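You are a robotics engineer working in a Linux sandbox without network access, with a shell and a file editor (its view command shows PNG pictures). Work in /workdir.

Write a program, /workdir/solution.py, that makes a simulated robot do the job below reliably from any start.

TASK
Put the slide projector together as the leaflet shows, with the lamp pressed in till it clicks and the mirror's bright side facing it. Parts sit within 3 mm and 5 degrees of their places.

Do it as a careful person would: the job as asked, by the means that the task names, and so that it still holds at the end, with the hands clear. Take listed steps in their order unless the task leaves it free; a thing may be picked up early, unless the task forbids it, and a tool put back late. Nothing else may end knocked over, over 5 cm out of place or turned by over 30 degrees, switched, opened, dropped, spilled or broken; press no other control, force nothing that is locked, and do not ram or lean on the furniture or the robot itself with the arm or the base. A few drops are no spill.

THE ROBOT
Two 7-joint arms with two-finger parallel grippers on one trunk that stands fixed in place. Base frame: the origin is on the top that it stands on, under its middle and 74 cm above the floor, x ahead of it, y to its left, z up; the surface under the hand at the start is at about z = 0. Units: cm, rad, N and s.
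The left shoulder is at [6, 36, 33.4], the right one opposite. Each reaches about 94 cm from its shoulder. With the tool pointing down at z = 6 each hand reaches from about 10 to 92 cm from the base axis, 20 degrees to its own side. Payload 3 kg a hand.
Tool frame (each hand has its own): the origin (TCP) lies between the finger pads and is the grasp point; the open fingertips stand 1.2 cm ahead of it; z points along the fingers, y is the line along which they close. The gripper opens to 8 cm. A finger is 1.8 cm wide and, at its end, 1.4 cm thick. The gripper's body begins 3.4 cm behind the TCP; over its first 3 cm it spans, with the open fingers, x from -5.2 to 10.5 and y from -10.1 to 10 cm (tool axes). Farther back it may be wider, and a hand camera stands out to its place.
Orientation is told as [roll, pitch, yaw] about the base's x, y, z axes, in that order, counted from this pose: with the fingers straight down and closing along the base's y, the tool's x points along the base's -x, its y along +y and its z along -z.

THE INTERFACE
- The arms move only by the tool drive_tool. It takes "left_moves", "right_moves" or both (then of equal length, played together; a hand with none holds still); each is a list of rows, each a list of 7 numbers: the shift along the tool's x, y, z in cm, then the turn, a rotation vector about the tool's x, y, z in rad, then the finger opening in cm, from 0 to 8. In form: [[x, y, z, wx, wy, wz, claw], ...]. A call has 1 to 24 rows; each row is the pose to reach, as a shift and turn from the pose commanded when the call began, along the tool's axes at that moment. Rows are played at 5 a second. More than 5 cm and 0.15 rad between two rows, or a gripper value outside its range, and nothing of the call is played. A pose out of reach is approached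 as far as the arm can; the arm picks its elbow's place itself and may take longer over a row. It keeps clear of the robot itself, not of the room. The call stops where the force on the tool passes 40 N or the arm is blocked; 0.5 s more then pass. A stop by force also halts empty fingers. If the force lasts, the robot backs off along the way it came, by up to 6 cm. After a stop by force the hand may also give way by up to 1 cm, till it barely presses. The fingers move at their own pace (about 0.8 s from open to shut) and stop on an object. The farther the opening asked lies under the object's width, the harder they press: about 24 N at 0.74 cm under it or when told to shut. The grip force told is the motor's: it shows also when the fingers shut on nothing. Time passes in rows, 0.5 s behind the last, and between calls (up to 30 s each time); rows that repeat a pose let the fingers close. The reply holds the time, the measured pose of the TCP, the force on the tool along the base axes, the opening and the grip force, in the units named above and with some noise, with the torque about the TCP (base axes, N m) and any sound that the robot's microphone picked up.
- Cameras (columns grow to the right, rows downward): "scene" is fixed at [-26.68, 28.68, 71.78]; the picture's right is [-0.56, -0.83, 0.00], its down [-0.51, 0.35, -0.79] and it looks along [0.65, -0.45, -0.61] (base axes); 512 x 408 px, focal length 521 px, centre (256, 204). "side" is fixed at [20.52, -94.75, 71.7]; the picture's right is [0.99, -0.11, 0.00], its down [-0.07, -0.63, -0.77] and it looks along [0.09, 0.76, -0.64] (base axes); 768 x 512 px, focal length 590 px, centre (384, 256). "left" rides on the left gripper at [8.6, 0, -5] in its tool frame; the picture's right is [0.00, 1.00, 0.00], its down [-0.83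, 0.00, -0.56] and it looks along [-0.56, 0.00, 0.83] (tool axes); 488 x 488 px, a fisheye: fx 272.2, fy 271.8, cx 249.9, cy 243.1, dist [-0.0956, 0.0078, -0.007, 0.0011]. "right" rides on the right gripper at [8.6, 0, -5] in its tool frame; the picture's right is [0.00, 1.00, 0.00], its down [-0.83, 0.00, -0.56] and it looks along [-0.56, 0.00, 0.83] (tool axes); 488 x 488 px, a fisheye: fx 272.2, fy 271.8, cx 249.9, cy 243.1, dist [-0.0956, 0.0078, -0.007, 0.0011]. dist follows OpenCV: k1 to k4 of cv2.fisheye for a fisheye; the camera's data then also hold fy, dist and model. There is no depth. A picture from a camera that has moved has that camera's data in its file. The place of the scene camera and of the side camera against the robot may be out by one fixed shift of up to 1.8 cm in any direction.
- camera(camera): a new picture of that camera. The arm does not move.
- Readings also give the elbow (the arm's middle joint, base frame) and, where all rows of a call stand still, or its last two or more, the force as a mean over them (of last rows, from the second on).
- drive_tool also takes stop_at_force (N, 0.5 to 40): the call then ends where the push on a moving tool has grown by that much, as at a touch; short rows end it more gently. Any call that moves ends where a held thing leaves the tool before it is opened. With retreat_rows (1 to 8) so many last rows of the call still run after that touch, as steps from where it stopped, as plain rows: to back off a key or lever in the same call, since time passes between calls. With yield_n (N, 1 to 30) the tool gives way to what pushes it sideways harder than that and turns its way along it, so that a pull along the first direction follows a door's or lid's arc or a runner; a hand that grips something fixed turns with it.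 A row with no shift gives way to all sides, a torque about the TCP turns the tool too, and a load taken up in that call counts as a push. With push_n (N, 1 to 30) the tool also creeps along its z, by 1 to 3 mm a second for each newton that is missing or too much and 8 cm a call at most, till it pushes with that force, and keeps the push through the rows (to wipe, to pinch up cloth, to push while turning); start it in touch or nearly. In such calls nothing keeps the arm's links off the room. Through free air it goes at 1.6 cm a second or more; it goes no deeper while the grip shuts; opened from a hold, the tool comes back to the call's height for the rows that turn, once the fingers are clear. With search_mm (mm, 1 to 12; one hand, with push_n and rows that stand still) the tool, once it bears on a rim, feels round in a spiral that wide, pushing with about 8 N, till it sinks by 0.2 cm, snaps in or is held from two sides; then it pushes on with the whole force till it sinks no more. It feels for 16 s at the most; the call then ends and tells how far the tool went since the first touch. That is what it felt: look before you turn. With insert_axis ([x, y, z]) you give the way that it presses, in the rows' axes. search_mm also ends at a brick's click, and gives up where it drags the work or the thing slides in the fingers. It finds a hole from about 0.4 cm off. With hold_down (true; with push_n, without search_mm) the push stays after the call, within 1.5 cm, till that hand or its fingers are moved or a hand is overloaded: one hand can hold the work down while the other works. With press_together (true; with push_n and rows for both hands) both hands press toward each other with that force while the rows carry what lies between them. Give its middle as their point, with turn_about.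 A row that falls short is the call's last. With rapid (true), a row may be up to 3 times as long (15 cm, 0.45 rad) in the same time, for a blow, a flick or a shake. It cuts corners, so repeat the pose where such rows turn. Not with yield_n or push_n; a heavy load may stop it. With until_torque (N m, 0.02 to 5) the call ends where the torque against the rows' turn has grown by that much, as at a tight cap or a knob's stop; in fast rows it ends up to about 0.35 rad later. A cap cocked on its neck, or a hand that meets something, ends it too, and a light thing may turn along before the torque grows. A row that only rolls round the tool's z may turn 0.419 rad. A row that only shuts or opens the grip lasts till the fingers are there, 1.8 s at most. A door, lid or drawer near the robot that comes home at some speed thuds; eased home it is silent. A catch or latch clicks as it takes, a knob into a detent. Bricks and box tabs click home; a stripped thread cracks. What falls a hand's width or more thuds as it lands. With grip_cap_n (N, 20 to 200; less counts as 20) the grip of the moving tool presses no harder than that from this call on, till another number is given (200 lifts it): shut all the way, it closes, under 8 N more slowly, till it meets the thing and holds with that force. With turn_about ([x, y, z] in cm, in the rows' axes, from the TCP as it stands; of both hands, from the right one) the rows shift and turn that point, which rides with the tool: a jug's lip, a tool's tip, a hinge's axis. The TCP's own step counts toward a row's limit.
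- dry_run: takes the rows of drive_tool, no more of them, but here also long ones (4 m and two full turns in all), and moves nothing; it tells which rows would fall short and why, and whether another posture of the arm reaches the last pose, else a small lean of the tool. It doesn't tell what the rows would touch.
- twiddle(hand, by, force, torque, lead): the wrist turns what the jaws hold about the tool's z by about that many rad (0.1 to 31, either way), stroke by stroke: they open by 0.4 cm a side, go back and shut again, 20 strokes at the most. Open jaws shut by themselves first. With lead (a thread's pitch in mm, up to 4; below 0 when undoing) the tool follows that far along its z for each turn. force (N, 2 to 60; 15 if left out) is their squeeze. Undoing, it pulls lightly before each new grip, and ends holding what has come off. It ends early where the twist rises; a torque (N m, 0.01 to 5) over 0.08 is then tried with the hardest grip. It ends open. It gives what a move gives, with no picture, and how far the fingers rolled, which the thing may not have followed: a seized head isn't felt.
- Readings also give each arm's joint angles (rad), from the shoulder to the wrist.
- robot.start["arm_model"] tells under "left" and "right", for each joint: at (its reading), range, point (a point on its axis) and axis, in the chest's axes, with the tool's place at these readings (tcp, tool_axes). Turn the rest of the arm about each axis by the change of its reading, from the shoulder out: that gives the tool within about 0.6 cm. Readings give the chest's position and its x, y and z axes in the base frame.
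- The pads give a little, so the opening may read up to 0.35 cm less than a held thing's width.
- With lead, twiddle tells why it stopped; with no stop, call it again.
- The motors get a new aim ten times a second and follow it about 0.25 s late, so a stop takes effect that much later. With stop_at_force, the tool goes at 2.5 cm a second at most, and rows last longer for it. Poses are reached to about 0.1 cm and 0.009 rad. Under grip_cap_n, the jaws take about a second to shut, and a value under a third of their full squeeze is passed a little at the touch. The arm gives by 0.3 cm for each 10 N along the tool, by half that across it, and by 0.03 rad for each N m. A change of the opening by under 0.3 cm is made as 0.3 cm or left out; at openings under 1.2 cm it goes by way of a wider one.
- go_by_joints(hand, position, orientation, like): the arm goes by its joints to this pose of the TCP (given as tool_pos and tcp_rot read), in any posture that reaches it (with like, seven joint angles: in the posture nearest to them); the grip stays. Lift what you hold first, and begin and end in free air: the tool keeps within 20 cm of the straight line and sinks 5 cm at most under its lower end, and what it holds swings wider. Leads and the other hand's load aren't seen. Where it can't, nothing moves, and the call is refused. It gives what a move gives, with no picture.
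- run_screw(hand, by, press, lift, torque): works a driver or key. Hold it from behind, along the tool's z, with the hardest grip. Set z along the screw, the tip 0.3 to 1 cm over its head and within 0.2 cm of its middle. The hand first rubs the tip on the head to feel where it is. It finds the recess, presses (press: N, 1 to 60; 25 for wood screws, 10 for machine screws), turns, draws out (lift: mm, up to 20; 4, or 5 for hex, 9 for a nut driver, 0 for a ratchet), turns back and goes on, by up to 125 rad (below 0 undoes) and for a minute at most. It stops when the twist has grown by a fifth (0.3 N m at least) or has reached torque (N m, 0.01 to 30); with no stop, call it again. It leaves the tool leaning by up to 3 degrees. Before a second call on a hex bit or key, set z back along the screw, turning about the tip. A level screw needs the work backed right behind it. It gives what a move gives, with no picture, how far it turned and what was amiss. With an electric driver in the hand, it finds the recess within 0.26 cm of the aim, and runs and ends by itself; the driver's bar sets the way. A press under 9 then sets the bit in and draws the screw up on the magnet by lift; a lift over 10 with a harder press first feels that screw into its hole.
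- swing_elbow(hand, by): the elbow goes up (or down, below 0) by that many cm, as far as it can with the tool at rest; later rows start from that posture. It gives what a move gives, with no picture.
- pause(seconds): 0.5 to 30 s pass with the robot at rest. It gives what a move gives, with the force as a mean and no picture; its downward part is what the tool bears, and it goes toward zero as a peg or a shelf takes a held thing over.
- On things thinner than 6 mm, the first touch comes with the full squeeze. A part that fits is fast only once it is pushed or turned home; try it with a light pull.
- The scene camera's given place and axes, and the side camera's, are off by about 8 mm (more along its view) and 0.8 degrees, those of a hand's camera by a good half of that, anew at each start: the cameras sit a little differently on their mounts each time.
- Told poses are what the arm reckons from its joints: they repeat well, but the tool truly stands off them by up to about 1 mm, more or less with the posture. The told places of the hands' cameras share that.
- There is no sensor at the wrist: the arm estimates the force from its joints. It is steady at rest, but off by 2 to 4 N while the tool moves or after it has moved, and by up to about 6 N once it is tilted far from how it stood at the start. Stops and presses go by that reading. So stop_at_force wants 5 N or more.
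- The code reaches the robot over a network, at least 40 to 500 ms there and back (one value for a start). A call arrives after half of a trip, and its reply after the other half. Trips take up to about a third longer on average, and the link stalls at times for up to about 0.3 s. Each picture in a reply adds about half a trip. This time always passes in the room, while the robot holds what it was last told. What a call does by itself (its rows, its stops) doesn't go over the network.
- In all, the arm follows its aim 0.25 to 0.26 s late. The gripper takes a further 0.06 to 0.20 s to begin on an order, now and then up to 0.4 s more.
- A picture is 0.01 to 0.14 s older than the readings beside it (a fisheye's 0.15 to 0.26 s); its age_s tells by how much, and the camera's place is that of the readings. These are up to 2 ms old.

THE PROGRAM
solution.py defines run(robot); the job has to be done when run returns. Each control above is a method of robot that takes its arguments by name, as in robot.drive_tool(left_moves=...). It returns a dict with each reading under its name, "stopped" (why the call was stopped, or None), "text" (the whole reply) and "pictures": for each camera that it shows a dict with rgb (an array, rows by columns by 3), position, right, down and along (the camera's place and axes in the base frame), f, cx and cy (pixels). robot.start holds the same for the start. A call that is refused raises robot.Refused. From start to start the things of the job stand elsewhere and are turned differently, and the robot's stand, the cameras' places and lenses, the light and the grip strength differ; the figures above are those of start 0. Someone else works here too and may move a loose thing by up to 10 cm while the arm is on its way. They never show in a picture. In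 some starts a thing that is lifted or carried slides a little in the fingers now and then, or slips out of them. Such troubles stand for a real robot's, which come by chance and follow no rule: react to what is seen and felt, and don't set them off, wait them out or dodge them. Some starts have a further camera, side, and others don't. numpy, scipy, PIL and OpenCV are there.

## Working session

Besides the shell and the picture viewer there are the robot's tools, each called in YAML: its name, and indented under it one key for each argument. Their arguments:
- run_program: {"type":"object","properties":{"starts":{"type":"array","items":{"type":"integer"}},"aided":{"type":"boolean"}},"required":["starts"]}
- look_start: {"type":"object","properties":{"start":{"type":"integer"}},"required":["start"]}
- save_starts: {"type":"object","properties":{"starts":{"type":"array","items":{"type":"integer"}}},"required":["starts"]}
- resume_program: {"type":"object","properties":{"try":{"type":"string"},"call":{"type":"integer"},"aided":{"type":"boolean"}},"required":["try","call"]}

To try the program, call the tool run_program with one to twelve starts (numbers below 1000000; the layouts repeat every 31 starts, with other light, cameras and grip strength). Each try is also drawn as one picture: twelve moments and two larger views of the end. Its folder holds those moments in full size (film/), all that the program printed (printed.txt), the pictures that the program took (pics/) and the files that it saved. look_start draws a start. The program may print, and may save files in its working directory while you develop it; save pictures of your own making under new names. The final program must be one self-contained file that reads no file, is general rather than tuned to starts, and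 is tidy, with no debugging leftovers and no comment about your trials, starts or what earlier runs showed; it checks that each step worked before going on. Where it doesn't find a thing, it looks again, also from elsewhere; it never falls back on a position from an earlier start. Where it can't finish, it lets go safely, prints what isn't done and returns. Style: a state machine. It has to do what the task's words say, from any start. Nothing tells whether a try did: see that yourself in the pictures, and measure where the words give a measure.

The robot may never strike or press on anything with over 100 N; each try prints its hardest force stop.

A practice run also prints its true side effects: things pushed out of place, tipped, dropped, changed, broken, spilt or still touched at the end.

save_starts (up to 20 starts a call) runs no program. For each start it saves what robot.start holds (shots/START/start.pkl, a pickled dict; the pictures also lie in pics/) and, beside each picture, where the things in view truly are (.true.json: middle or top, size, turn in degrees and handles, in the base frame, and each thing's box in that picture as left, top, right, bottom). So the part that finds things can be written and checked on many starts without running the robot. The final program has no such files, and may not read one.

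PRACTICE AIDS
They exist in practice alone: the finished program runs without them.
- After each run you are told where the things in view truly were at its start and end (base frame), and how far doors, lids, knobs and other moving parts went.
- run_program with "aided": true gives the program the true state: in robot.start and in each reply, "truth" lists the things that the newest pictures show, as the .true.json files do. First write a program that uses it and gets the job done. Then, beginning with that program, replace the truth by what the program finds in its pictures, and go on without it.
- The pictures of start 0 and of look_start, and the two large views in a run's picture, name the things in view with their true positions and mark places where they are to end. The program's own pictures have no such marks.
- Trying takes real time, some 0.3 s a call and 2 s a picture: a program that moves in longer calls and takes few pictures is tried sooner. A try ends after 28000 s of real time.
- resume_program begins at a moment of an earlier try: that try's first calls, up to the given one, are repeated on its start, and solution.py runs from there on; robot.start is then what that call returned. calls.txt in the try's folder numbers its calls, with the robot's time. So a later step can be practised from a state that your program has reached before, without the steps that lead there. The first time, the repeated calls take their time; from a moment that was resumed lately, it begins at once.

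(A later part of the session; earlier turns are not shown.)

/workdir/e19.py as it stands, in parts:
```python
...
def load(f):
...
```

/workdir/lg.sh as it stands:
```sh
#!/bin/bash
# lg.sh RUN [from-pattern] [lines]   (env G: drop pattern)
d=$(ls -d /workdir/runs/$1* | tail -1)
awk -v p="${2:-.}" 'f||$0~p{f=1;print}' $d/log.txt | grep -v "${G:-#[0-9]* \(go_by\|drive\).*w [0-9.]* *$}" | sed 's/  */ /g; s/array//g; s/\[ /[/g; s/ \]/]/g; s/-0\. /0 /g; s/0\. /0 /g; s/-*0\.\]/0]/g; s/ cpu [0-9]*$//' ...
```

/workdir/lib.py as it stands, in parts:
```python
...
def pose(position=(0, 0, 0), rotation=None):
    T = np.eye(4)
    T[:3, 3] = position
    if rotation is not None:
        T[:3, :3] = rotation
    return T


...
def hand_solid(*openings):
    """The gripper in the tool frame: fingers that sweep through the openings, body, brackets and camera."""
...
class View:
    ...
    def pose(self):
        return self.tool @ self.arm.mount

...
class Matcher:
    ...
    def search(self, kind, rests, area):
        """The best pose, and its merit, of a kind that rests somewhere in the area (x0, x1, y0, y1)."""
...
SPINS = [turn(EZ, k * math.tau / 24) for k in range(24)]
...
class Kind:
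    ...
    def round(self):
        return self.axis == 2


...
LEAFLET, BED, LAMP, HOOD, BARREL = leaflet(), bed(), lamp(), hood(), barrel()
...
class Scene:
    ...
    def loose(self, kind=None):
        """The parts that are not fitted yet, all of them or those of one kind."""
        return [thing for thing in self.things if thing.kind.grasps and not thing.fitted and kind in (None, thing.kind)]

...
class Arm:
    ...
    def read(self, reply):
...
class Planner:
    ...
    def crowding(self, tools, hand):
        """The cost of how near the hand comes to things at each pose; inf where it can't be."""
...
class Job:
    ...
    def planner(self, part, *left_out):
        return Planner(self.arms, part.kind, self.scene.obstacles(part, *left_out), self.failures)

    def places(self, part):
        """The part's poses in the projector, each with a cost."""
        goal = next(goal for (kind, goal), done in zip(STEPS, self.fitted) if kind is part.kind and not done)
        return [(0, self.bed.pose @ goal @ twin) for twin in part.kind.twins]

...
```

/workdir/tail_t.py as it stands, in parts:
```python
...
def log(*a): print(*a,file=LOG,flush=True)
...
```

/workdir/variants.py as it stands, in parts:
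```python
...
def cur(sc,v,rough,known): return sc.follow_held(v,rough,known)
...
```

```bash
cd /workdir && cat src/20_vision.py
```

```text
# --------------------------------------------------------------------------
# Seeing: coloured shapes are matched to the pictures of the hand cameras
# --------------------------------------------------------------------------

# Per shade: mean and spread of redness, yellowness and brightness (all logarithmic), against the table's wood.
COLOURS = {
    'table': [((0.005, 0.02, -0.15), (0.022, 0.05, 0.4)), ((0.01, 0.06, -1.0), (0.035, 0.07, 0.35))],
    'board': [((-0.05, -0.055, 0.05), (0.016, 0.04, 0.4))],
    'cream': [((-0.075, -0.19, 0.2), (0.02, 0.05, 0.35))],
    'brass': [((-0.25, 0.6, -0.45), (0.1, 0.28, 0.45))],
    'grey': [((-0.05, -0.32, 0.05), (0.035, 0.055, 0.4))],
    'black': [((-0.015, -0.3, -1.05), (0.04, 0.1, 0.4)), ((0.0, -0.08, -1.55), (0.045, 0.13, 0.3))],
    'red': [((0.8, -0.1, -0.6), (0.2, 0.13, 0.45))],
    'green': [((-0.75, 0.08, -0.6), (0.22, 0.11, 0.4))],
    'blue': [((-0.05, -0.85, -0.62), (0.08, 0.14, 0.4))],
}
ANY = len(COLOURS)
WOOD = (0.1, 0.44, 4.65)
# Edges are sought within so many pixels of where they are expected, round by round.
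REACHES = (5, 3, 2, 1.5)


def block(colour, x0, x1, y0, y1, z0, z1, bevel=0.0):
    corners = lambda b, z: [(x0 + b, y0 + b, z), (x1 - b, y0 + b, z), (x1 - b, y1 - b, z), (x0 + b, y1 - b, z)]
    return colour, np.array([corners(0, z0), corners(bevel, z1)], float)


def drum(colour, z0, z1, r0, r1=None, at=np.eye(4)):
    angles = np.arange(20) * math.tau / 20
    ring = lambda r, z: np.column_stack([r * np.cos(angles), r * np.sin(angles), np.full(20, z)])
    return colour, apply(at, [ring(r0 * 1.006, z0), ring((r1 or r0) * 1.006, z1)])


class Hull:
    """Convex pieces, each bounded by planes, for casting rays at."""

    def __init__(self, normals, offsets, firsts):
        self.normals, self.offsets, self.firsts = normals, offsets, firsts

    @classmethod
    def around(cls, solid):
        frames, half = solid
        axes = frames[:, :3, :3].transpose(0, 2, 1)
        normals = np.concatenate([axes, -axes], 1)
        offsets = np.einsum('bij,bj->bi', normals, frames[:, :3, 3]) + np.tile(half, 2)
        return cls(normals.reshape(-1, 3), offsets.ravel(), np.arange(len(half)) * 6)

    def cast(self, eye, rays):
        """The distance to the first hit of each ray (inf for none) and the plane that is hit."""
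        slope = rays @ self.normals.T
        reach = (self.offsets - self.normals @ eye) / np.where(np.abs(slope) < 1e-9, 1e-9, slope)
        entering = np.where(slope < -1e-9, reach, -np.inf)
        enter = np.maximum.reduceat(entering, self.firsts, axis=1)
        leave = np.minimum.reduceat(np.where(slope < -1e-9, np.inf, reach), self.firsts, axis=1)
        depth = np.where((enter < leave) & (enter > 0), enter, np.inf).min(1)
        return depth, (entering == depth[:, None]).argmax(1)


class Shape(Hull):
    """What a thing looks like: coloured pieces, with points on their faces, their edges and in a halo around."""

    def __init__(self, *pieces, step=0.35, halo_below=math.inf):
        normals, offsets, firsts, colours, triangles, edges = [], [], [], [], [], []
        for colour, (lower, upper) in pieces:
            first, n = len(normals), len(lower)
            firsts.append(first)
            faces = [np.array([lower[k], lower[(k + 1) % n], upper[(k + 1) % n], upper[k]]) for k in range(n)]
            for face in faces + [lower[::-1], upper]:
                triangles += [(len(normals), face[0], face[k], face[k + 1]) for k in range(1, len(face) - 1)]
                normals.append(unit(np.cross(face[1] - face[0], face[2] - face[1])))
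                offsets.append(normals[-1] @ face[0])
                colours.append(list(COLOURS).index(colour) if colour else ANY)
            for k, (a, b, c, d) in enumerate(faces if colour else []):
                for p, q, other in ((a, b, n), (d, c, n + 1), (b, c, (k + 1) % n)):
                    count = max(1, round(np.linalg.norm(q - p) / step))
                    edges += [(p + (q - p) * (i + 0.5) / count, unit(q - p), normals[first + k],
                               normals[first + other], [colours[-1]] * 3) for i in range(count)]
        super().__init__(np.array(normals), np.array(offsets), np.array(firsts))
        self.pieces, self.colours = pieces, np.array(colours)
        *self.edges, hues = np.array(edges).transpose(1, 0, 2)
        self.corners = np.concatenate([piece[1].reshape(-1, 3) for piece in pieces])
        self.spots = self.sprinkle(triangles)
        points, _, first, second = self.edges
        outward = unit(first + second)
        outermost = (outward @ self.corners.T).max(1) < (points * outward).sum(1) + 0.3
        pick = np.random.default_rng(0).permutation(np.flatnonzero(outermost & (points[:, 2] < halo_below)))
        self.halo = (points + 1.8 * step * outward)[pick], first[pick], second[pick], hues[pick, 0].astype(int)

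    def sprinkle(self, triangles, count=4000):
        """Points, normals and colours on the outer faces; small patches get more than their share."""
        random = np.random.default_rng(0)
        plane, a, b, c = (np.array(column) for column in zip(*triangles))
        area = np.linalg.norm(np.cross(b - a, c - a), axis=1)
        weight = area / np.sqrt(np.bincount(self.colours[plane], area))[self.colours[plane]]
        pick = random.choice(len(area), count, p=weight / weight.sum())
        points = np.einsum('ni,inj->nj', random.dirichlet([1.6] * 3, count), np.array([a, b, c])[:, pick])
        plane = plane[pick]
        outside = (points + 0.02 * self.normals[plane]) @ self.normals.T - self.offsets
        keep = (np.maximum.reduceat(outside, self.firsts, axis=1).min(1) > 0) & (self.colours[plane] != ANY)
        return points[keep], self.normals[plane[keep]], self.colours[plane[keep]]


class View:
    """A fisheye picture from a hand's camera, with the colour of each pixel judged."""

    def __init__(self, arm, picture):
        self.arm, self.tool = arm, arm.tool
        self.focal = np.array([picture['f'], picture['fy']])
        self.centre = np.array([picture['cx'], picture['cy']])
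        self.angles = np.linspace(0, 1.2, 300)
        self.radii = self.angles * np.polyval([*picture['dist'][::-1], 1], self.angles ** 2)
        self.rgb = picture['rgb'].astype(np.float32)
        self.size = np.array(self.rgb.shape[1::-1])
        self.robot = Hull.around(arm.in_sight())
        self.judge_colours()

    def judge_colours(self):
        light = np.log(cv2.GaussianBlur(self.rgb, (0, 0), 0.7) + 3)
        tint = light @ np.array([[1, 0, 1 / 3], [-1.5, 1, 1 / 3], [0.5, -1, 1 / 3]], np.float32)
        wood = tint[(np.abs(tint - WOOD) < (0.06, 0.15, 1.1)).all(2)]
        if len(wood) > 5000:
            self.arm.wood = np.median(wood, axis=0)
        self.tint = tint - self.arm.wood
        odds = [sum((1 + (((self.tint - mean) / spread) ** 2).sum(2) / 6) ** -4.5 / np.prod(spread)
                    for mean, spread in shades) for shades in COLOURS.values()]
        odds = np.dstack(odds + [np.full(tint.shape[:2], 0.05)])
        self.chance = (odds / odds.sum(2, keepdims=True)).astype(np.float32)

    @property
    def pose(self):
        return self.tool @ self.arm.mount

    def pixels(self, points):
        """Pixel places of points given in the camera's frame."""
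        across = np.hypot(points[..., 0], points[..., 1]) + 1e-9
        radius = np.interp(np.arctan2(across, points[..., 2]), self.angles, self.radii)
        return points[..., :2] * (radius / across)[..., None] * self.focal + self.centre

    def rays(self, pixels):
        """Directions of pixels in the camera's frame."""
        xy = (pixels - self.centre) / self.focal
        angle = np.interp(np.linalg.norm(xy, axis=-1), self.radii, self.angles)[..., None]
        return np.concatenate([unit(xy) * np.sin(angle), np.cos(angle)], -1)

    def shows(self, pixels):
        return (np.linalg.norm(pixels - self.centre, axis=-1) < 0.475 * self.size.min())

    def open_depth(self, pixels, others):
        """How far the pixels can see before the robot or another thing is in the way."""
        C = self.pose
        rays = self.rays(pixels) @ C[:3, :3].T
        depth = self.robot.cast(C[:3, 3], rays)[0]
        for thing in others:
            shape, into = thing.kind.shape, inv(thing.pose)
            eye, turned = apply(into, C[:3, 3]), rays @ into[:3, :3].T
            near = np.linalg.norm(np.cross(turned, eye), axis=1) < np.linalg.norm(shape.corners, axis=1).max()
            depth[near] = np.minimum(depth[near], shape.cast(eye, turned[near])[0])
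        return np.where(self.shows(pixels), depth, 0)

    def shows_well(self, thing, others, within=27):
        """Whether a thing is near, and mostly in sight."""
        local = apply(inv(self.pose) @ thing.pose, thing.kind.shape.spots[0][:60])
        distance = np.linalg.norm(local, axis=1)
        return distance.mean() < within and np.mean(self.open_depth(self.pixels(local), others) > distance) > 0.7

    def depth_map(self, others, cell=6):
        grid = np.stack(np.meshgrid(*(np.arange(cell / 2, size + cell, cell) for size in self.size)), -1)
        depth = self.open_depth(grid.reshape(-1, 2), others).reshape(grid.shape[:2])
        return np.repeat(np.repeat(depth, cell, 0), cell, 1)

    def likeness(self, shape, poses, count, depth):
        """For each pose: the shape's colour and all that is in sight, on its faces and just around it."""
        into = inv(self.pose) @ poses
        turned = into[:, :3, :3].transpose(0, 2, 1)
        sums = []
        for points, *normals, colours in ([part[:count] for part in group] for group in (shape.spots, shape.halo)):
            points = points @ turned + into[:, None, :3, 3]
            distance = np.linalg.norm(points, axis=-1)
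            facing = [-np.einsum('nki,nki->nk', normal @ turned, points) / distance for normal in normals]
            weight = np.maximum(facing[0], 0) if len(facing) == 1 else facing[0] * facing[1] < 0.05
            x, y = np.moveaxis(np.clip(self.pixels(points) + 0.5, 0, self.size - 1).astype(int), -1, 0)
            weight = weight * (distance < depth[y, x] + 0.7)
            sums += [(weight * self.chance[y, x, colours]).sum(1), weight.sum(1)]
        return np.array(sums)

    def outline(self, shape, T, others):
        """The shape's edges in sight: points, their pixels, directions across, colours on both sides."""
        into = inv(self.pose) @ T
        eye = inv(into)[:3, 3]
        points, along, first, second = shape.edges
        front = [((eye - points) * normal).sum(1) > 0 for normal in (first, second)]
        keep = (front[0] != front[1]) | front[0] & ((first * second).sum(1) < 0.9)
        points, along = points[keep], along[keep]
        distance = np.linalg.norm(points - eye, axis=1)
        pixels = self.pixels(apply(into, points))
        along = self.pixels(apply(into, points + 0.01 * along)) - pixels
        across = unit(along)[:, ::-1] * (1, -1)
        keep = shape.cast(eye, unit(points - eye))[0] > distance - 0.12
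        keep &= np.linalg.norm(along, axis=1) * distance > 0.004 * self.focal[0]
        points, pixels, across, distance = points[keep], pixels[keep], across[keep], distance[keep]
        sides, keep = [], True
        for side in (-1, 1):
            depth, plane = shape.cast(eye, self.rays(pixels + 1.2 * side * across) @ into[:3, :3])
            sides.append((np.minimum(depth, 1e3), np.where(depth < 1e3, shape.colours[plane], -1), plane))
            keep &= self.open_depth(pixels + 2 * side * across, others) > distance - 0.5
        (depth_a, colour_a, plane_a), (depth_b, colour_b, plane_b) = sides
        crease = (shape.normals[plane_a] * shape.normals[plane_b]).sum(1) < 0.3
        keep &= (colour_a != colour_b) | (np.abs(depth_a - depth_b) > 1) | crease & (depth_a < 1e3)
        keep &= (colour_a != ANY) & (colour_b != ANY)
        return points[keep], pixels[keep], across[keep], np.column_stack([colour_a, colour_b])[keep]

    def find_edges(self, pixels, across, colours, reach):
        """How far from each expected edge the likeliest real one lies, and how clear it is (0 to 1)."""
        steps = np.arange(-math.ceil(reach) - 3, math.ceil(reach) + 3.1, 0.5)
        line = pixels[:, None] + steps[:, None] * across[:, None]
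        beside = across[:, None, ::-1] * (1, -1)
        profile = sum(cv2.remap(self.rgb, (line + k * beside).astype(np.float32), None, cv2.INTER_LINEAR)
                      for k in (-1.5, 0, 1.5)) / 3
        brightness = profile.mean((1, 2), keepdims=True) + 25
        profile = profile @ np.array([[0.5, 2, 0], [0.5, -2, 2], [0.5, 0, -2]]) / brightness
        change = np.linalg.norm(profile[:, 7:-3] - profile[:, 3:-7], axis=2)
        x, y = np.moveaxis(np.clip(line + 0.5, 0, self.size - 1).astype(int), -1, 0)
        fits = np.zeros_like(change)
        for side, colour in zip((1, -1), colours.T):
            chance = ndimage.uniform_filter1d(self.chance[y, x, colour[:, None]], 3)
            fits = np.maximum(fits, side * (chance[:, :-10] - chance[:, 10:]) * (colour >= 0)[:, None])
        fits = np.where((colours[:, 0] == colours[:, 1])[:, None], 0.5, 0.25 + 0.75 * fits)
        clear = (fits * change / (change + 0.12))[:, 1:-1]
        before, peak, after, steps = change[:, :-2], change[:, 1:-1], change[:, 2:], steps[6:-6]
        clear *= (peak >= before) & (peak > after)
        best = np.arange(len(clear)), np.argmax(clear * np.exp(-0.7 * (steps / reach) ** 2), axis=1)
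        lean = (after - before)[best] / ((2 * peak - before - after)[best] + 1e-9)
        return steps[best[1]] + 0.25 * np.clip(lean, -1, 1), clear[best]


def refine(shape, T, views, others, spread, about=None, reaches=REACHES, calibrate=False):
    """Fit a pose to the edges in the views; return it and how well it fits (0 to 1).

    spread is how far it may be off in the frame `about`; with calibrate the camera's mount is fitted too.
    """
    about = pose(T[:3, 3]) if about is None else about
    arm, mount = views[0].arm, views[0].arm.mount
    spread = np.r_[spread, [0.4, 0.4, 1.0, 0.008, 0.008, 0.008] if calibrate else []]
    x, quality = np.zeros(len(spread)), 0.0
    place = lambda x: about @ twist(x[:6]) @ inv(about) @ T
    for reach in reaches:
        marks = []
        for view in views:
            points, pixels, across, colours = view.outline(shape, place(x), others)
            if len(points) > 5:
                offset, clear = view.find_edges(pixels, across, colours, reach)
                marks.append((view, points, pixels + offset[:, None] * across, across, clear))
        if not marks:
            return T, 0.0

        def misses(x):
            result = []
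            for view, points, found, across, _ in marks:
                camera = view.tool @ mount @ twist(x[6:]) if calibrate else view.pose
                result.append(((view.pixels(apply(inv(camera) @ place(x), points)) - found) * across).sum(1))
            return np.concatenate(result)

        clear = np.concatenate([mark[4] for mark in marks])
        miss = misses(x)
        J = np.column_stack([misses(x + step) - miss for step in 1e-4 * np.eye(len(x))]) / 1e-4
        step = np.zeros(len(x))
        for tolerance in np.linspace(reach, 0.35 * reach, 6):
            weight = clear * min(1, 100 / len(clear)) / (1 + ((miss + J @ step) / tolerance) ** 2)
            step = np.linalg.solve((J.T * weight) @ J + np.diag(spread ** -2.0),
                                   -(J.T * weight) @ miss - x / spread ** 2)
        x = x + step
        quality = np.mean(clear / (1 + (miss + J @ step) ** 4))
        if calibrate:
            arm.mount = mount @ twist(x[6:])
    return place(x), quality


class Matcher:
    """Rates poses of a shape by the colours that the views show there."""

    def __init__(self, shape, views, others):
        self.shape, self.views, self.others = shape, views, others
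        self.depths = [view.depth_map(others) for view in views]
        self.random = np.random.default_rng(0)

    def rate(self, poses, count=120):
        rates = []
        for part in np.array_split(poses, 1 + len(poses) * count // 200000):
            right, faces, spilt, around = sum(view.likeness(self.shape, part, count, depth)
                                              for view, depth in zip(self.views, self.depths))
            rates.append(right / (faces + 0.03 * count) * (1 - 0.9 * (spilt + 0.01 * count) / (around + 0.02 * count)))
        return np.concatenate(rates)

    def near_colour(self, points, colour, radius):
        """Which points have that colour near them in each view that shows them."""
        shown, near = 0, 0
        for view, depth in zip(self.views, self.depths):
            away = ndimage.distance_transform_edt(view.chance[..., list(COLOURS).index(colour)] < 0.6)
            local = apply(inv(view.pose), points)
            distance = np.linalg.norm(local, axis=1)
            x, y = np.clip(view.pixels(local), 0, view.size - 1).astype(int).T
            seen = distance < depth[y, x]
            shown, near = shown + seen, near + seen * (away[y, x] * distance < radius * view.focal[0])
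        return near > 0.5 * shown

    def polish(self, T, spread, about=None, rounds=7):
        """Climb from a pose to a better one by ever smaller random steps; nothing sinks into the table."""
        about = pose(T[:3, 3]) if about is None else about
        x = np.zeros(6)
        for k in range(rounds):
            tries = x + self.random.normal(size=(90, 6)) * spread * 0.75 ** k
            poses = about @ twist(tries) @ inv(about) @ T
            sunk = -(poses[:, 2, :3] @ self.shape.corners.T).min(1) - poses[:, 2, 3]
            rates = self.rate(poses) - 0.003 * ((tries / spread) ** 2).sum(1) - 0.3 * np.maximum(sunk - 0.1, 0)
            x = tries[np.argsort(-rates)[:9]].mean(0)
        return about @ twist(x) @ inv(about) @ T

    def settle(self, T, spread, about=None, reaches=REACHES):
        """Fit to the edges; return the pose and its merit from colours and edges together."""
        T, quality = refine(self.shape, T, self.views, self.others, spread, about, reaches)
        return T, math.sqrt(quality * self.rate(T[None], 400)[0])

    def fits_near(self, starts, spread, about=None, reaches=REACHES):
        """The fits, each with its merit, from some poses, each taken as it is and polished."""
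        starts = [*starts, *(self.polish(T, spread, about) for T in starts)]
        return [self.settle(T, spread, about, reaches) for T in starts]

    def best_near(self, starts, spread):
        return max(self.fits_near(starts, np.array(spread)), key=lambda fit: fit[1])

    def vacant(self, poses):
        """Which poses are not taken by another thing."""
        points = self.shape.spots[0][:12] @ poses[:, :3, :3].transpose(0, 2, 1) + poses[:, None, :3, 3]
        taken = joined([boxes((0, 1, 0, 1, -99, -98))] + [thing.solid for thing in self.others])
        return (point_gaps(points, taken) < 0.4).mean(1) < 0.6

    def search(self, kind, rests, area):
        """The best pose, and its merit, of a kind that rests somewhere in the area (x0, x1, y0, y1)."""
        step = 0.25 * kind.girth
        grid = np.stack(np.meshgrid(np.arange(*area[:2], step), np.arange(*area[2:], step), [0.0]), -1).reshape(-1, 3)
        poses = [np.zeros((0, 4, 4))]
        for rest in rests:
            places = grid[self.near_colour(grid + rest[:3, 3], kind.colour, kind.span)]
            turned = np.array([turn(EZ, yaw) @ rest for yaw in np.arange(24) * math.tau / 24])
            poses.append(np.tile(turned, (len(places), 1, 1)))
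            poses[-1][:, :3, 3] += np.repeat(places, 24, axis=0)
        poses = np.concatenate(poses)
        poses = poses[np.argsort(-self.rate(poses, 30))[:3000]]
        poses = poses[self.vacant(poses)][:1500]
        poses = poses[np.argsort(-self.rate(poses))]
        found = []
        for _ in range(12):
            if not len(poses) or len(found) == 6:
                break
            T = self.polish(poses[0], np.array([step, step, *kind.play[:3], 0.2]))
            if self.vacant(T[None])[0]:
                found.append((self.rate(T[None], 400)[0], T))
            alike = np.linalg.norm(poses[:, :3, 3] - poses[0, :3, 3], axis=1) < 2.5 * step
            poses = poses[~(alike & (poses[:, :3, kind.axis] @ poses[0, :3, kind.axis] > 0.8))]
        fits = [self.settle(T, [step, step, *kind.play, 0.2]) for rate, T in found
                if rate >= 0.8 * max(rate for rate, _ in found)]
        return max((fit for fit in fits if self.vacant(fit[0][None])[0]), key=lambda fit: fit[1], default=(None, 0.0))
```

```bash
cd /workdir && for f in runs/0[12]*/log.txt runs/03*/log.txt; do grep -H -A14 -E "left the tool|slipped out" $f | grep -E "left the tool|slipped out|search|follow" | sed -e 's/STOP the held thing left the tool.*/LEFT/' -e 's/log.txt[-:] *//' -e 's/runs\///' | cut -c1-140; done | grep -v "028_start71" | tail -62
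```

```text
015_start7/#390 drive l t648 [ 16.05 -15.1   12.48] F [-1.  1. -0.] w 2.76 STOP  the held thing left the tool; the commanded pose is now the
015_start7/search lens barrel 0.63 (array([ 16.97, -14.21,   2.16]), array([0.7 , 0.71, 0.05])) 1s
015_start7/#431 drive l t716 [ 16.03 -15.05  14.22] F [ 0. -0. -0.] w 3.29 STOP  the held thing left the tool; the commanded pose is now the
015_start7/search lens barrel 0.63 (array([ 17.18, -14.23,   2.36]), array([0.67, 0.74, 0.08])) 2s
017_start2/#349 drive r t647 [ 58.22 -59.    14.53] F [ 1. -2. -0.] w 0.0 STOP  the held thing left the tool; the commanded pose is now the 
017_start2/search lens barrel 0.59 (array([ 57.56, -59.46,   1.92]), array([-0.71, -0.71,  0.01])) 1s
017_start2/#553 drive r t1055 [ 58.01 -59.01  17.51] F [-0. -0.  2.] w 2.04 STOP  the held thing left the tool; the commanded pose is now th
017_start2/search lens barrel 0.47 (array([ 58.6 , -56.84,   2.05]), array([-0.29, -0.96,  0.03])) 1s
017_start5/#353 drive r t580 [ 56.24 -57.23  10.89] F [ 1. -1.  0.] w 0.0 STOP  the held thing left the tool; the commanded pose is now the 
017_start5/search lens barrel 0.65 (array([ 55.4 , -56.6 ,   2.38]), array([-0.71,  0.71,  0.03])) 1s
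017_start7/#97 drive l t169 [33.61 -2.91 11.61] F [-1. -1. -0.] w 2.23 STOP  the held thing left the tool; the commanded pose is now the mea
017_start7/#190 go_by r t306 [ 48.18 -47.95  20.07] F [ 2. -0. -3.] w 0.99 STOP  the held thing left the tool; the commanded pose is now the
017_start7/TROUBLE the right arm was stopped on its way: stopped (right hand): the held thing left the tool; the commanded pose is now the m
017_start7/search hood 0.65 (array([ 51.79, -51.62,   4.42]), array([ 0.98,  0.19, -0.06])) 1s
017_start7/#329 drive r t543 [ 57.31 -48.3    5.59] F [-2.  0. 10.] w 0.0 STOP  the held thing left the tool; the commanded pose is now the 
017_start7/search lens barrel 0.56 (array([ 58.75, -49.82,   2.12]), array([-0.69,  0.73,  0.04])) 1s
017_start7/#408 drive r t686 [ 56.26 -47.08   6.95] F [ 2. -1.  0.] w 1.33 STOP  the held thing left the tool; the commanded pose is now the
017_start7/follow lens barrel False 0.01 0.01 [ 58.   -48.87   2.15] tilt 0.00 moved 0.00 0.00
017_start7/search lens barrel 0.51 (array([ 51.07, -56.55,   2.11]), array([-0.77,  0.64,  0.01])) 1s
017_start7/follow lens barrel True 0.51 0.50 [ 51.08 -56.53   2.15] tilt 0.00 moved 0.05 0.01
017_start7/#554 drive l t950 [57.96 27.28  7.32] F [-1. -0. -1.] w 0.0 STOP  the held thing left the tool; the commanded pose is now the mea
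017_start7/search lens barrel 0.50 (array([59.76, 27.21,  2.28]), array([-1.  ,  0.01,  0.03])) 1s
020_start9/#335 go_by l t820 [53.23 13.48 24.66] F [ 1. -1. -1.] w 0.0 STOP  the held thing left the tool; the commanded pose is now the mea
020_start9/TROUBLE the left arm was stopped on its way: stopped (left hand): the held thing left the tool; the commanded pose is now the mea
020_start9/search lens barrel 0.61 (array([58.2 , 10.46,  2.01]), array([-0.44, -0.9 ,  0.02])) 2s
021_start10/#422 drive r t754 [ 45.23 -35.96  13.64] F [ 1. -1.  1.] w 3.0 STOP  the held thing left the tool; the commanded pose is now the
021_start10/search lens barrel 0.51 (array([ 42.46, -32.14,   2.39]), array([-0.02,  1.  ,  0.01])) 1s
028_start25/#176 drive r t314 [ 42.46 -60.61  19.91] F [-0.  0. -1.] w 5.94 STOP  the held thing left the tool; the commanded pose is now th
028_start25/TROUBLE it has slipped out of the fingers
028_start25/search hood 0.49 (array([ 51.51, -62.91,   3.35]), array([-0.16, -0.99,  0.  ])) 1s
028_start25/follow hood True 0.46 0.37 [ 51.52 -62.9    3.33] tilt 0.11 moved 0.03 0.01
028_start27/#391 drive r t794 [ 21.46 -48.97  10.71] F [-1.  2.  1.] w 1.8 STOP  the held thing left the tool; the commanded pose is now the
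028_start27/search lens barrel 0.56 (array([ 15.92, -47.44,   2.46]), array([-0.99,  0.1 , -0.05])) 1s
028_start27/#629 drive r t1281 [ 57.86 -58.08  14.27] F [ 0. -0.  1.] w 1.09 STOP  the held thing left the tool; the commanded pose is now t
028_start27/search lens barrel 0.69 (array([ 55.71, -59.4 ,   1.85]), array([-0.8 , -0.6 , -0.03])) 1s
028_start27/follow lens barrel True 0.58 0.57 [ 55.58 -59.38   2.15] tilt 0.00 moved 0.32 0.03
031_start67/#139 drive l t254 [42.15 -1.46  8.25] F [ 2. -1.  2.] w 4.15 STOP  the held thing left the tool; the commanded pose is now the m
031_start67/#276 drive r t490 [ 21.12 -59.36   6.07] F [ 0.  1. -1.] w 2.82 STOP  the held thing left the tool; the commanded pose is now th
031_start67/search lens barrel 0.46 (array([ 22.18, -59.04,   2.79]), array([-0.35,  0.94,  0.03])) 1s
031_start67/follow lens barrel True 0.48 0.47 [ 22.19 -59.17   2.96] tilt 0.00 moved 0.21 0.03
031_start69/#265 drive r t454 [ 58.47 -60.9   15.87] F [-0. -0. -0.] w 2.58 STOP  the held thing left the tool; the commanded pose is now th
031_start69/search lens barrel 0.63 (array([ 56.21, -60.92,   2.19]), array([ 1.  , -0.  ,  0.03])) 1s
031_start69/follow lens barrel True 0.58 0.58 [ 56.14 -60.91   2.15] tilt 0.00 moved 0.08 0.03
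031_start69/#287 go_by r t489 [ 56.7  -53.33  19.75] F [ 0.  1. -1.] w 2.28 STOP  the held thing left the tool; the commanded pose is now th
031_start69/TROUBLE the right arm was stopped on its way: stopped (right hand): the held thing left the tool; the commanded pose is now the 
031_start69/search lens barrel 0.55 (array([ 55.27, -37.22,   2.21]), array([ 1.  , -0.01,  0.04])) 1s
031_start69/follow lens barrel True 0.58 0.58 [ 55.2  -37.2    2.15] tilt 0.00 moved 0.10 0.05
031_start71/#166 go_by l t332 [ 24.27 -18.62  20.35] F [-1.  2.  0.] w 0.8 STOP  the held thing left the tool; the commanded pose is now the
031_start71/TROUBLE the left arm was stopped on its way: stopped (left hand): the held thing left the tool; the commanded pose is now the me
031_start71/search condenser 0.61 (array([ 37.44, -11.45,   2.95]), array([0.2 , 0.98, 0.02])) 2s
031_start71/follow condenser True 0.57 0.55 [ 37.38 -11.53   3.  ] tilt 0.00 moved 0.11 0.03
031_start71/#321 drive l t672 [47.99 17.05 15.14] F [-0.  3. -2.] w 0.0 STOP  the held thing left the tool; the commanded pose is now the me
031_start71/search slide carrier 0.78 (array([53.84, 19.6 ,  0.42]), array([ 0.01, -0.  , -1.  ])) 2s
031_start71/follow slide carrier True 0.79 0.79 [53.81 19.61  0.44] tilt 0.00 moved 0.04 0.01
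031_start71/#423 drive l t953 [49.53 18.74 11.54] F [ 0.  3. -1.] w 1.5 STOP  the held thing left the tool; the commanded pose is now the me
031_start71/search lens barrel 0.59 (array([48.72, 18.18,  2.38]), array([0.76, 0.65, 0.07])) 2s
031_start71/follow lens barrel True 0.61 0.60 [48.67 18.16  2.15] tilt 0.00 moved 0.24 0.07
031_start71/#480 drive l t1094 [ 24.18 -39.61  15.91] F [ 3.  3. -0.] w 1.06 STOP  the held thing left the tool; the commanded pose is now t
031_start71/#481 drive l t1094 [ 24.19 -39.61  15.91] F [ 3.  2. -0.] w 0.0 STOP  the held thing left the tool; the commanded pose is now th
031_start71/search lens barrel 0.00 False 1s
031_start71/search lens barrel 0.28 (array([ 24.23, -35.05,   3.9 ]), array([-0.11, -0.07, -0.99])) 2s
031_start95/#75 drive r t151 [58.47  8.2  10.44] F [ 0. -0. -3.] w 0.0 STOP  the held thing left the tool; the commanded pose is now the mea
```

```bash
cd /workdir && cat > gs.py <<'EOF'
import glob,re,sys,collections
rows=collections.defaultdict(lambda:[0,0,[]])
for f in sorted(sum([glob.glob('runs/%s*/log.txt'%r) for r in sys.argv[2:]],[])):
    L=open(f).read().split('\n'); cur=None; lifted=False
    others=0
    for i,l in enumerate(L):
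        m=re.match(r'\s+move (.*?) (left|right) (final|relay) w ([\d.]+) (rough)? ?\[(.*?)\] \[(.*?)\] take \[(.*?)\]',l)
        if m: cur=m; lifted=False
        if cur and l.startswith('grasp ') and re.search(sys.argv[1],cur[1]):
            p=[float(x) for x in cur[6].split()]; a=[float(x) for x in cur[7].split()]
            key=(cur[1],'rough' if cur[5] else (round(p[0],1),round(p[2],1),round(a[2],2)))
            out='ok'
            for l2 in L[i+1:]:
                if l2.startswith('release') or l2.startswith('choose'): break
                if 'left the tool' in l2 or 'slipped out' in l2: out='SLIP'; break
                if 'TROUBLE' in l2 and ('missed' in l2 or 'met some' in l2): out='miss'; break
            if out!='miss':
                rows[key][0]+=1
                if out=='SLIP': rows[key][1]+=1; rows[key][2].append(f[5:-8])
for k in sorted(rows,key=str): print(k,*rows[k])
EOF
python gs.py "barrel" 023 024 025 026 027 028 029 03; python gs.py "lamp|hood|mirror|cond|filter|carrier" 023 024 025 026 027 028 029 03 | awk '{print}' | grep -v " 0 \[\]"
```

```text
('lens barrel', 'rough') 24 2 ['028_start27', '031_start67']
('lens barrel', (-0.2, 2.6, -0.26)) 4 0 []
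('lens barrel', (-0.5, 2.6, -0.0)) 2 0 []
('lens barrel', (-0.7, 2.6, -0.26)) 33 3 ['028_start27', '031_start69', '031_start69']
('lens barrel', (-0.7, 2.6, 0.26)) 6 2 ['031_start71', '031_start71']
('lens barrel', (-0.8, 2.6, -0.5)) 1 0 []
('lens barrel', (-0.8, 2.6, -0.71)) 2 0 []
('lens barrel', (0.0, 2.6, -0.26)) 2 0 []
('condenser', (0.0, 2.0, -0.96)) 2 1 ['031_start71']
('condenser', (0.0, 2.0, -1.0)) 39 1 ['031_start67']
('hood', (2.0, 3.0, -1.0)) 27 1 ['028_start25']
('lamp', (-0.5, 1.2, -0.57)) 17 1 ['031_start95']
('slide carrier', (0.0, 4.0, -1.0)) 3 1 ['031_start71']
```

```bash
cd /workdir && G=zzzz ./lg.sh 031_start69 "choose lens" 75 | cut -c1-180; python - <<'EOF'
import glob,pickle
r=pickle.load(open(sorted(glob.glob('/workdir/runs/031_start69/v*.pkl'))[0],'rb'))
print([t for t in r['truth'] if 'barrel' in t['name']])
EOF
```

```text
choose lens barrel
 move lens barrel right relay w 6.75 rough [-0.13 0.03 0] [0.97 0.25 0.01] take [44.16 -25.8 2.18] [-0.25 0.03 -0.97] 8.0 put [56. -60.95 2.28] [0.01 0.25 -0.97] 7.75
approach lens barrel
 #229 go_by l t390 [47.56 -1.31 37.54] F [0 1. 0] w 6.6 
 #230 go_by l t392 [45.69 20.68 49.68] F [1. 1. -2.] w 6.6 
 #231 go_by r t394 [44.17 -25.83 15.32] F [0 0 0] w 7.96 
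 #232 drive r t395 [44.18 -25.81 15.27] F [1. -1. 0] w 7.96 
 #233 drive r t396 [44.18 -25.81 15.27] F [1. -1. 0] w 7.96 
 view 38
 follow lens barrel True 0.67 0.65 [44.12 -25.73 2.16] tilt 0.00 moved 0.14 0.02
grasp lens barrel
 #236 drive r t397 [44.07 -25.75 15.37] F [0 0 1.] w 7.96 
 #237 drive r t403 [44.15 -25.82 4.33] F [0 -1. 2.] w 7.96 
 #238 drive r t405 [44.11 -25.78 2.25] F [-1. 0 1.] w 7.96 
 #239 drive r t407 [44.12 -25.78 2.26] F [-1. 0 1.] w 6.8 
 #240 drive r t408 [44.08 -25.76 4.26] F [0 0 -2.] w 6.8 
 #241 drive r t410 [44.07 -25.82 15.39] F [-1. 0 -2.] w 6.8 
check_grip lens barrel
 #242 drive r t410 [44.08 -25.81 15.37] F [-1. 0 -2.] w 6.8 
 view 39
 held True 0.34 0.37 [-0.04 0.03 0.02 0 0 0]
carry lens barrel
 #244 go_by r t413 [44.05 -25.82 25.35] F [-1. 0 -2.] w 6.8 
 #245 go_by r t416 [56. -60.87 25.28] F [0 0 1.] w 6.8 
 #246 go_by r t418 [55.99 -60.97 15.26] F [0 0 -1.] w 6.8 
check_grip lens barrel
 #247 drive r t419 [55.99 -60.97 15.26] F [0 0 -1.] w 6.8 
 view 40
 held True 0.33 0.33 [-0.01 0 -0.03 0 0 0]
lower lens barrel
 #249 drive r t421 [55.99 -60.97 15.26] F [0 0 -1.] w 6.8 
 #250 drive r t426 [55.97 -60.92 6.3] F [0 -1. 0] w 6.8 
 #251 drive r t427 [55.95 -60.99 5.14] F [1. 0 0] w 6.8 
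 #252 drive r t431 [55.97 -60.88 2.25] F [1. 0 1.] w 6.8 TOUCH 
 above -0.00 [0 0.04]
release lens barrel
 #253 drive r t432 [55.96 -60.88 2.25] F [1. 0 1.] w 7.79 
 #254 drive r t435 [55.93 -60.89 15.34] F [0 0 0] w 7.79 
choose lens barrel
 move lens barrel right final w 4.3 [-0.69 0 2.6] [0.97 0 -0.26] take [58.6 -60.98 2.84] [-0.26 0 -0.97] 6.1 put [34.04 -29.41 6.03] [-0.48 0.26 -0.84] 5.3
approach lens barrel
 #255 go_by r t438 [58.59 -61.02 15.85] F [1. -1. 0] w 7.79 
 #256 drive r t439 [58.57 -61.02 15.84] F [1. -1. 1.] w 6.09 
 #257 drive r t440 [58.57 -61.02 15.84] F [0 -1. 1.] w 6.09 
 view 41
 follow lens barrel True 0.57 0.55 [55.88 -60.87 2.15] tilt 0.00 moved 0.17 0.01
grasp lens barrel
 #260 drive r t441 [58.42 -60.85 15.85] F [0 -1. 0] w 6.09 
 #261 drive r t446 [58.47 -60.83 4.89] F [0 -1. 0] w 6.09 
 #262 drive r t449 [58.4 -60.87 2.83] F [1. 0 0] w 6.09 
 #263 drive r t451 [58.4 -60.86 2.83] F [1. 0 0] w 4.28 
 #264 drive r t452 [58.43 -60.87 4.84] F [0 0 -1.] w 4.28 
 #265 drive r t454 [58.47 -60.9 15.87] F [0 0 0] w 2.58 STOP the held thing left the tool; the commanded pose is now the measured one HEARD thud
TROUBLE the lift was stopped
recover lens barrel
 #266 drive r t455 [58.46 -60.89 15.86] F [0 0 1.] w 0.0 
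choose lens barrel
seek lens barrel
 #267 go_by r t458 [58.7 -73.22 16.8] F [1. -1. -1.] w 0.0 
 #268 drive r t459 [58.71 -73.21 16.79] F [0 -1. -1.] w 0.0 
 view 42
 search lens barrel 0.63 (([56.21, -60.92, 2.19]), ([1. , 0 , 0.03])) 1s
 #270 go_by r t462 [61.4 -66.34 18.92] F [1. 0 0] w 0.0 
 #271 drive r t463 [61.39 -66.35 18.92] F [1. 0 0] w 0.0 
 view 43
 follow lens barrel True 0.58 0.58 [56.14 -60.91 2.15] tilt 0.00 moved 0.08 0.03
choose lens barrel
 move lens barrel right final w 4.3 [-0.69 0 2.6] [0.97 0 -0.26] take [58.74 -61.07 2.82] [-0.26 0.25 -0.93] 6.1 put [34.04 -29.41 6.03] [-0.48 0.26 -0.84] 5.3
approach lens barrel
 #273 go_by r t467 [58.76 -61.09 15.85] F [1. -1. 1.] w 0.0 
 #274 drive r t469 [58.77 -61.09 15.85] F [1. -1. 1.] w 6.15 
 #275 drive r t470 [58.77 -61.09 15.85] F [1. -1. 1.] w 6.15 
 view 44
 follow lens barrel True 0.59 0.54 [56.15 -60.89 2.25] tilt 0.04 moved 0.10 0.04
grasp lens barrel
[{'name': 'lens barrel', 'centre': [44.2, -25.7, 2.1], 'size': [6.8, 4.3, 4.3], 'yaw': 90.0, 'tilt': 1, 'foot_top_z': [-0.1, 4.3]}]
```

```bash
cd /workdir && cat > e20.py <<'EOF'
from e19 import *
job,arm=load(glob.glob(sys.argv[1])[0])
part=job.scene.loose(BARREL)[0]; pl=job.planner(part); places=job.places(part)
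for g in pl.grasps:
    tools=np.array([part.pose@s@g.pose for s in SPINS]); c=pl.crowding(tools,hand_solid(4.3,6.1))
    tp=np.array([T@g.pose for _,T in places]); c2=pl.crowding(tp,hand_solid(4.3,5.3))
    put=[pl.put(a,g,places) for a in job.arms]
    print(g.pose[:3,3],g.pose[:3,2],'x',g.pose[2,0].round(1),'cost %.2f take %.2f put %.2f'%(g.cost,c.min(),c2.min()),[p and ('%.2f roll %.2f'%(p[0],p[1][0].poses[-1][2,1])) for p in put])
EOF
OMP_NUM_THREADS=1 python e20.py 'runs/031_start69/v041*'
```

```text
[0.  0.  2.6] [ 0.71  0.   -0.71] x -0.7 cost 0.00 take 0.00 put inf [None, None]
[0.  0.  2.6] [ 0.87  0.   -0.5 ] x -0.9 cost 0.00 take 0.00 put inf [None, None]
[0.  0.  2.6] [ 0.97  0.   -0.26] x -1.0 cost 0.00 take 0.00 put 0.20 ['1.39 roll -0.00', '1.96 roll -0.26']
[0.  0.  2.6] [0.97 0.   0.26] x 1.0 cost 2.00 take 0.00 put 0.20 ['1.47 roll -0.26', '1.34 roll 0.26']
[-0.28  0.    2.6 ] [ 0.71  0.   -0.71] x -0.7 cost 0.00 take 0.00 put inf [None, None]
[-0.29  0.    2.6 ] [ 0.87  0.   -0.5 ] x -0.9 cost 0.00 take 0.00 put inf [None, None]
[-0.19  0.    2.6 ] [ 0.97  0.   -0.26] x -1.0 cost 0.00 take 0.00 put 0.20 ['1.39 roll -0.00', '1.97 roll -0.26']
[-0.19  0.    2.6 ] [0.97 0.   0.26] x 1.0 cost 1.85 take 0.00 put 0.09 ['1.43 roll -0.26', '1.29 roll 0.26']
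[-0.78  0.    2.6 ] [ 0.71  0.   -0.71] x -0.7 cost 1.00 take 0.00 put 0.39 [None, None]
[-0.79  0.    2.6 ] [ 0.87  0.   -0.5 ] x -0.9 cost 1.00 take 0.00 put inf [None, None]
[-0.69  0.    2.6 ] [ 0.97  0.   -0.26] x -1.0 cost 1.00 take 0.00 put 0.20 ['1.39 roll -0.00', '0.54 roll -0.50']
[-0.5  0.   2.6] [ 1.  0. -0.] x -1.0 cost 1.70 take 0.00 put 1.31 ['2.48 roll -0.00', None]
[-0.5  0.   2.6] [ 1.  0. -0.] x 1.0 cost 5.12 take 0.00 put 0.00 ['1.23 roll -0.26', '0.24 roll 0.50']
[-0.69  0.    2.6 ] [0.97 0.   0.26] x 1.0 cost 2.46 take 0.00 put 0.02 ['1.31 roll -0.26', '0.18 roll 0.50']
```

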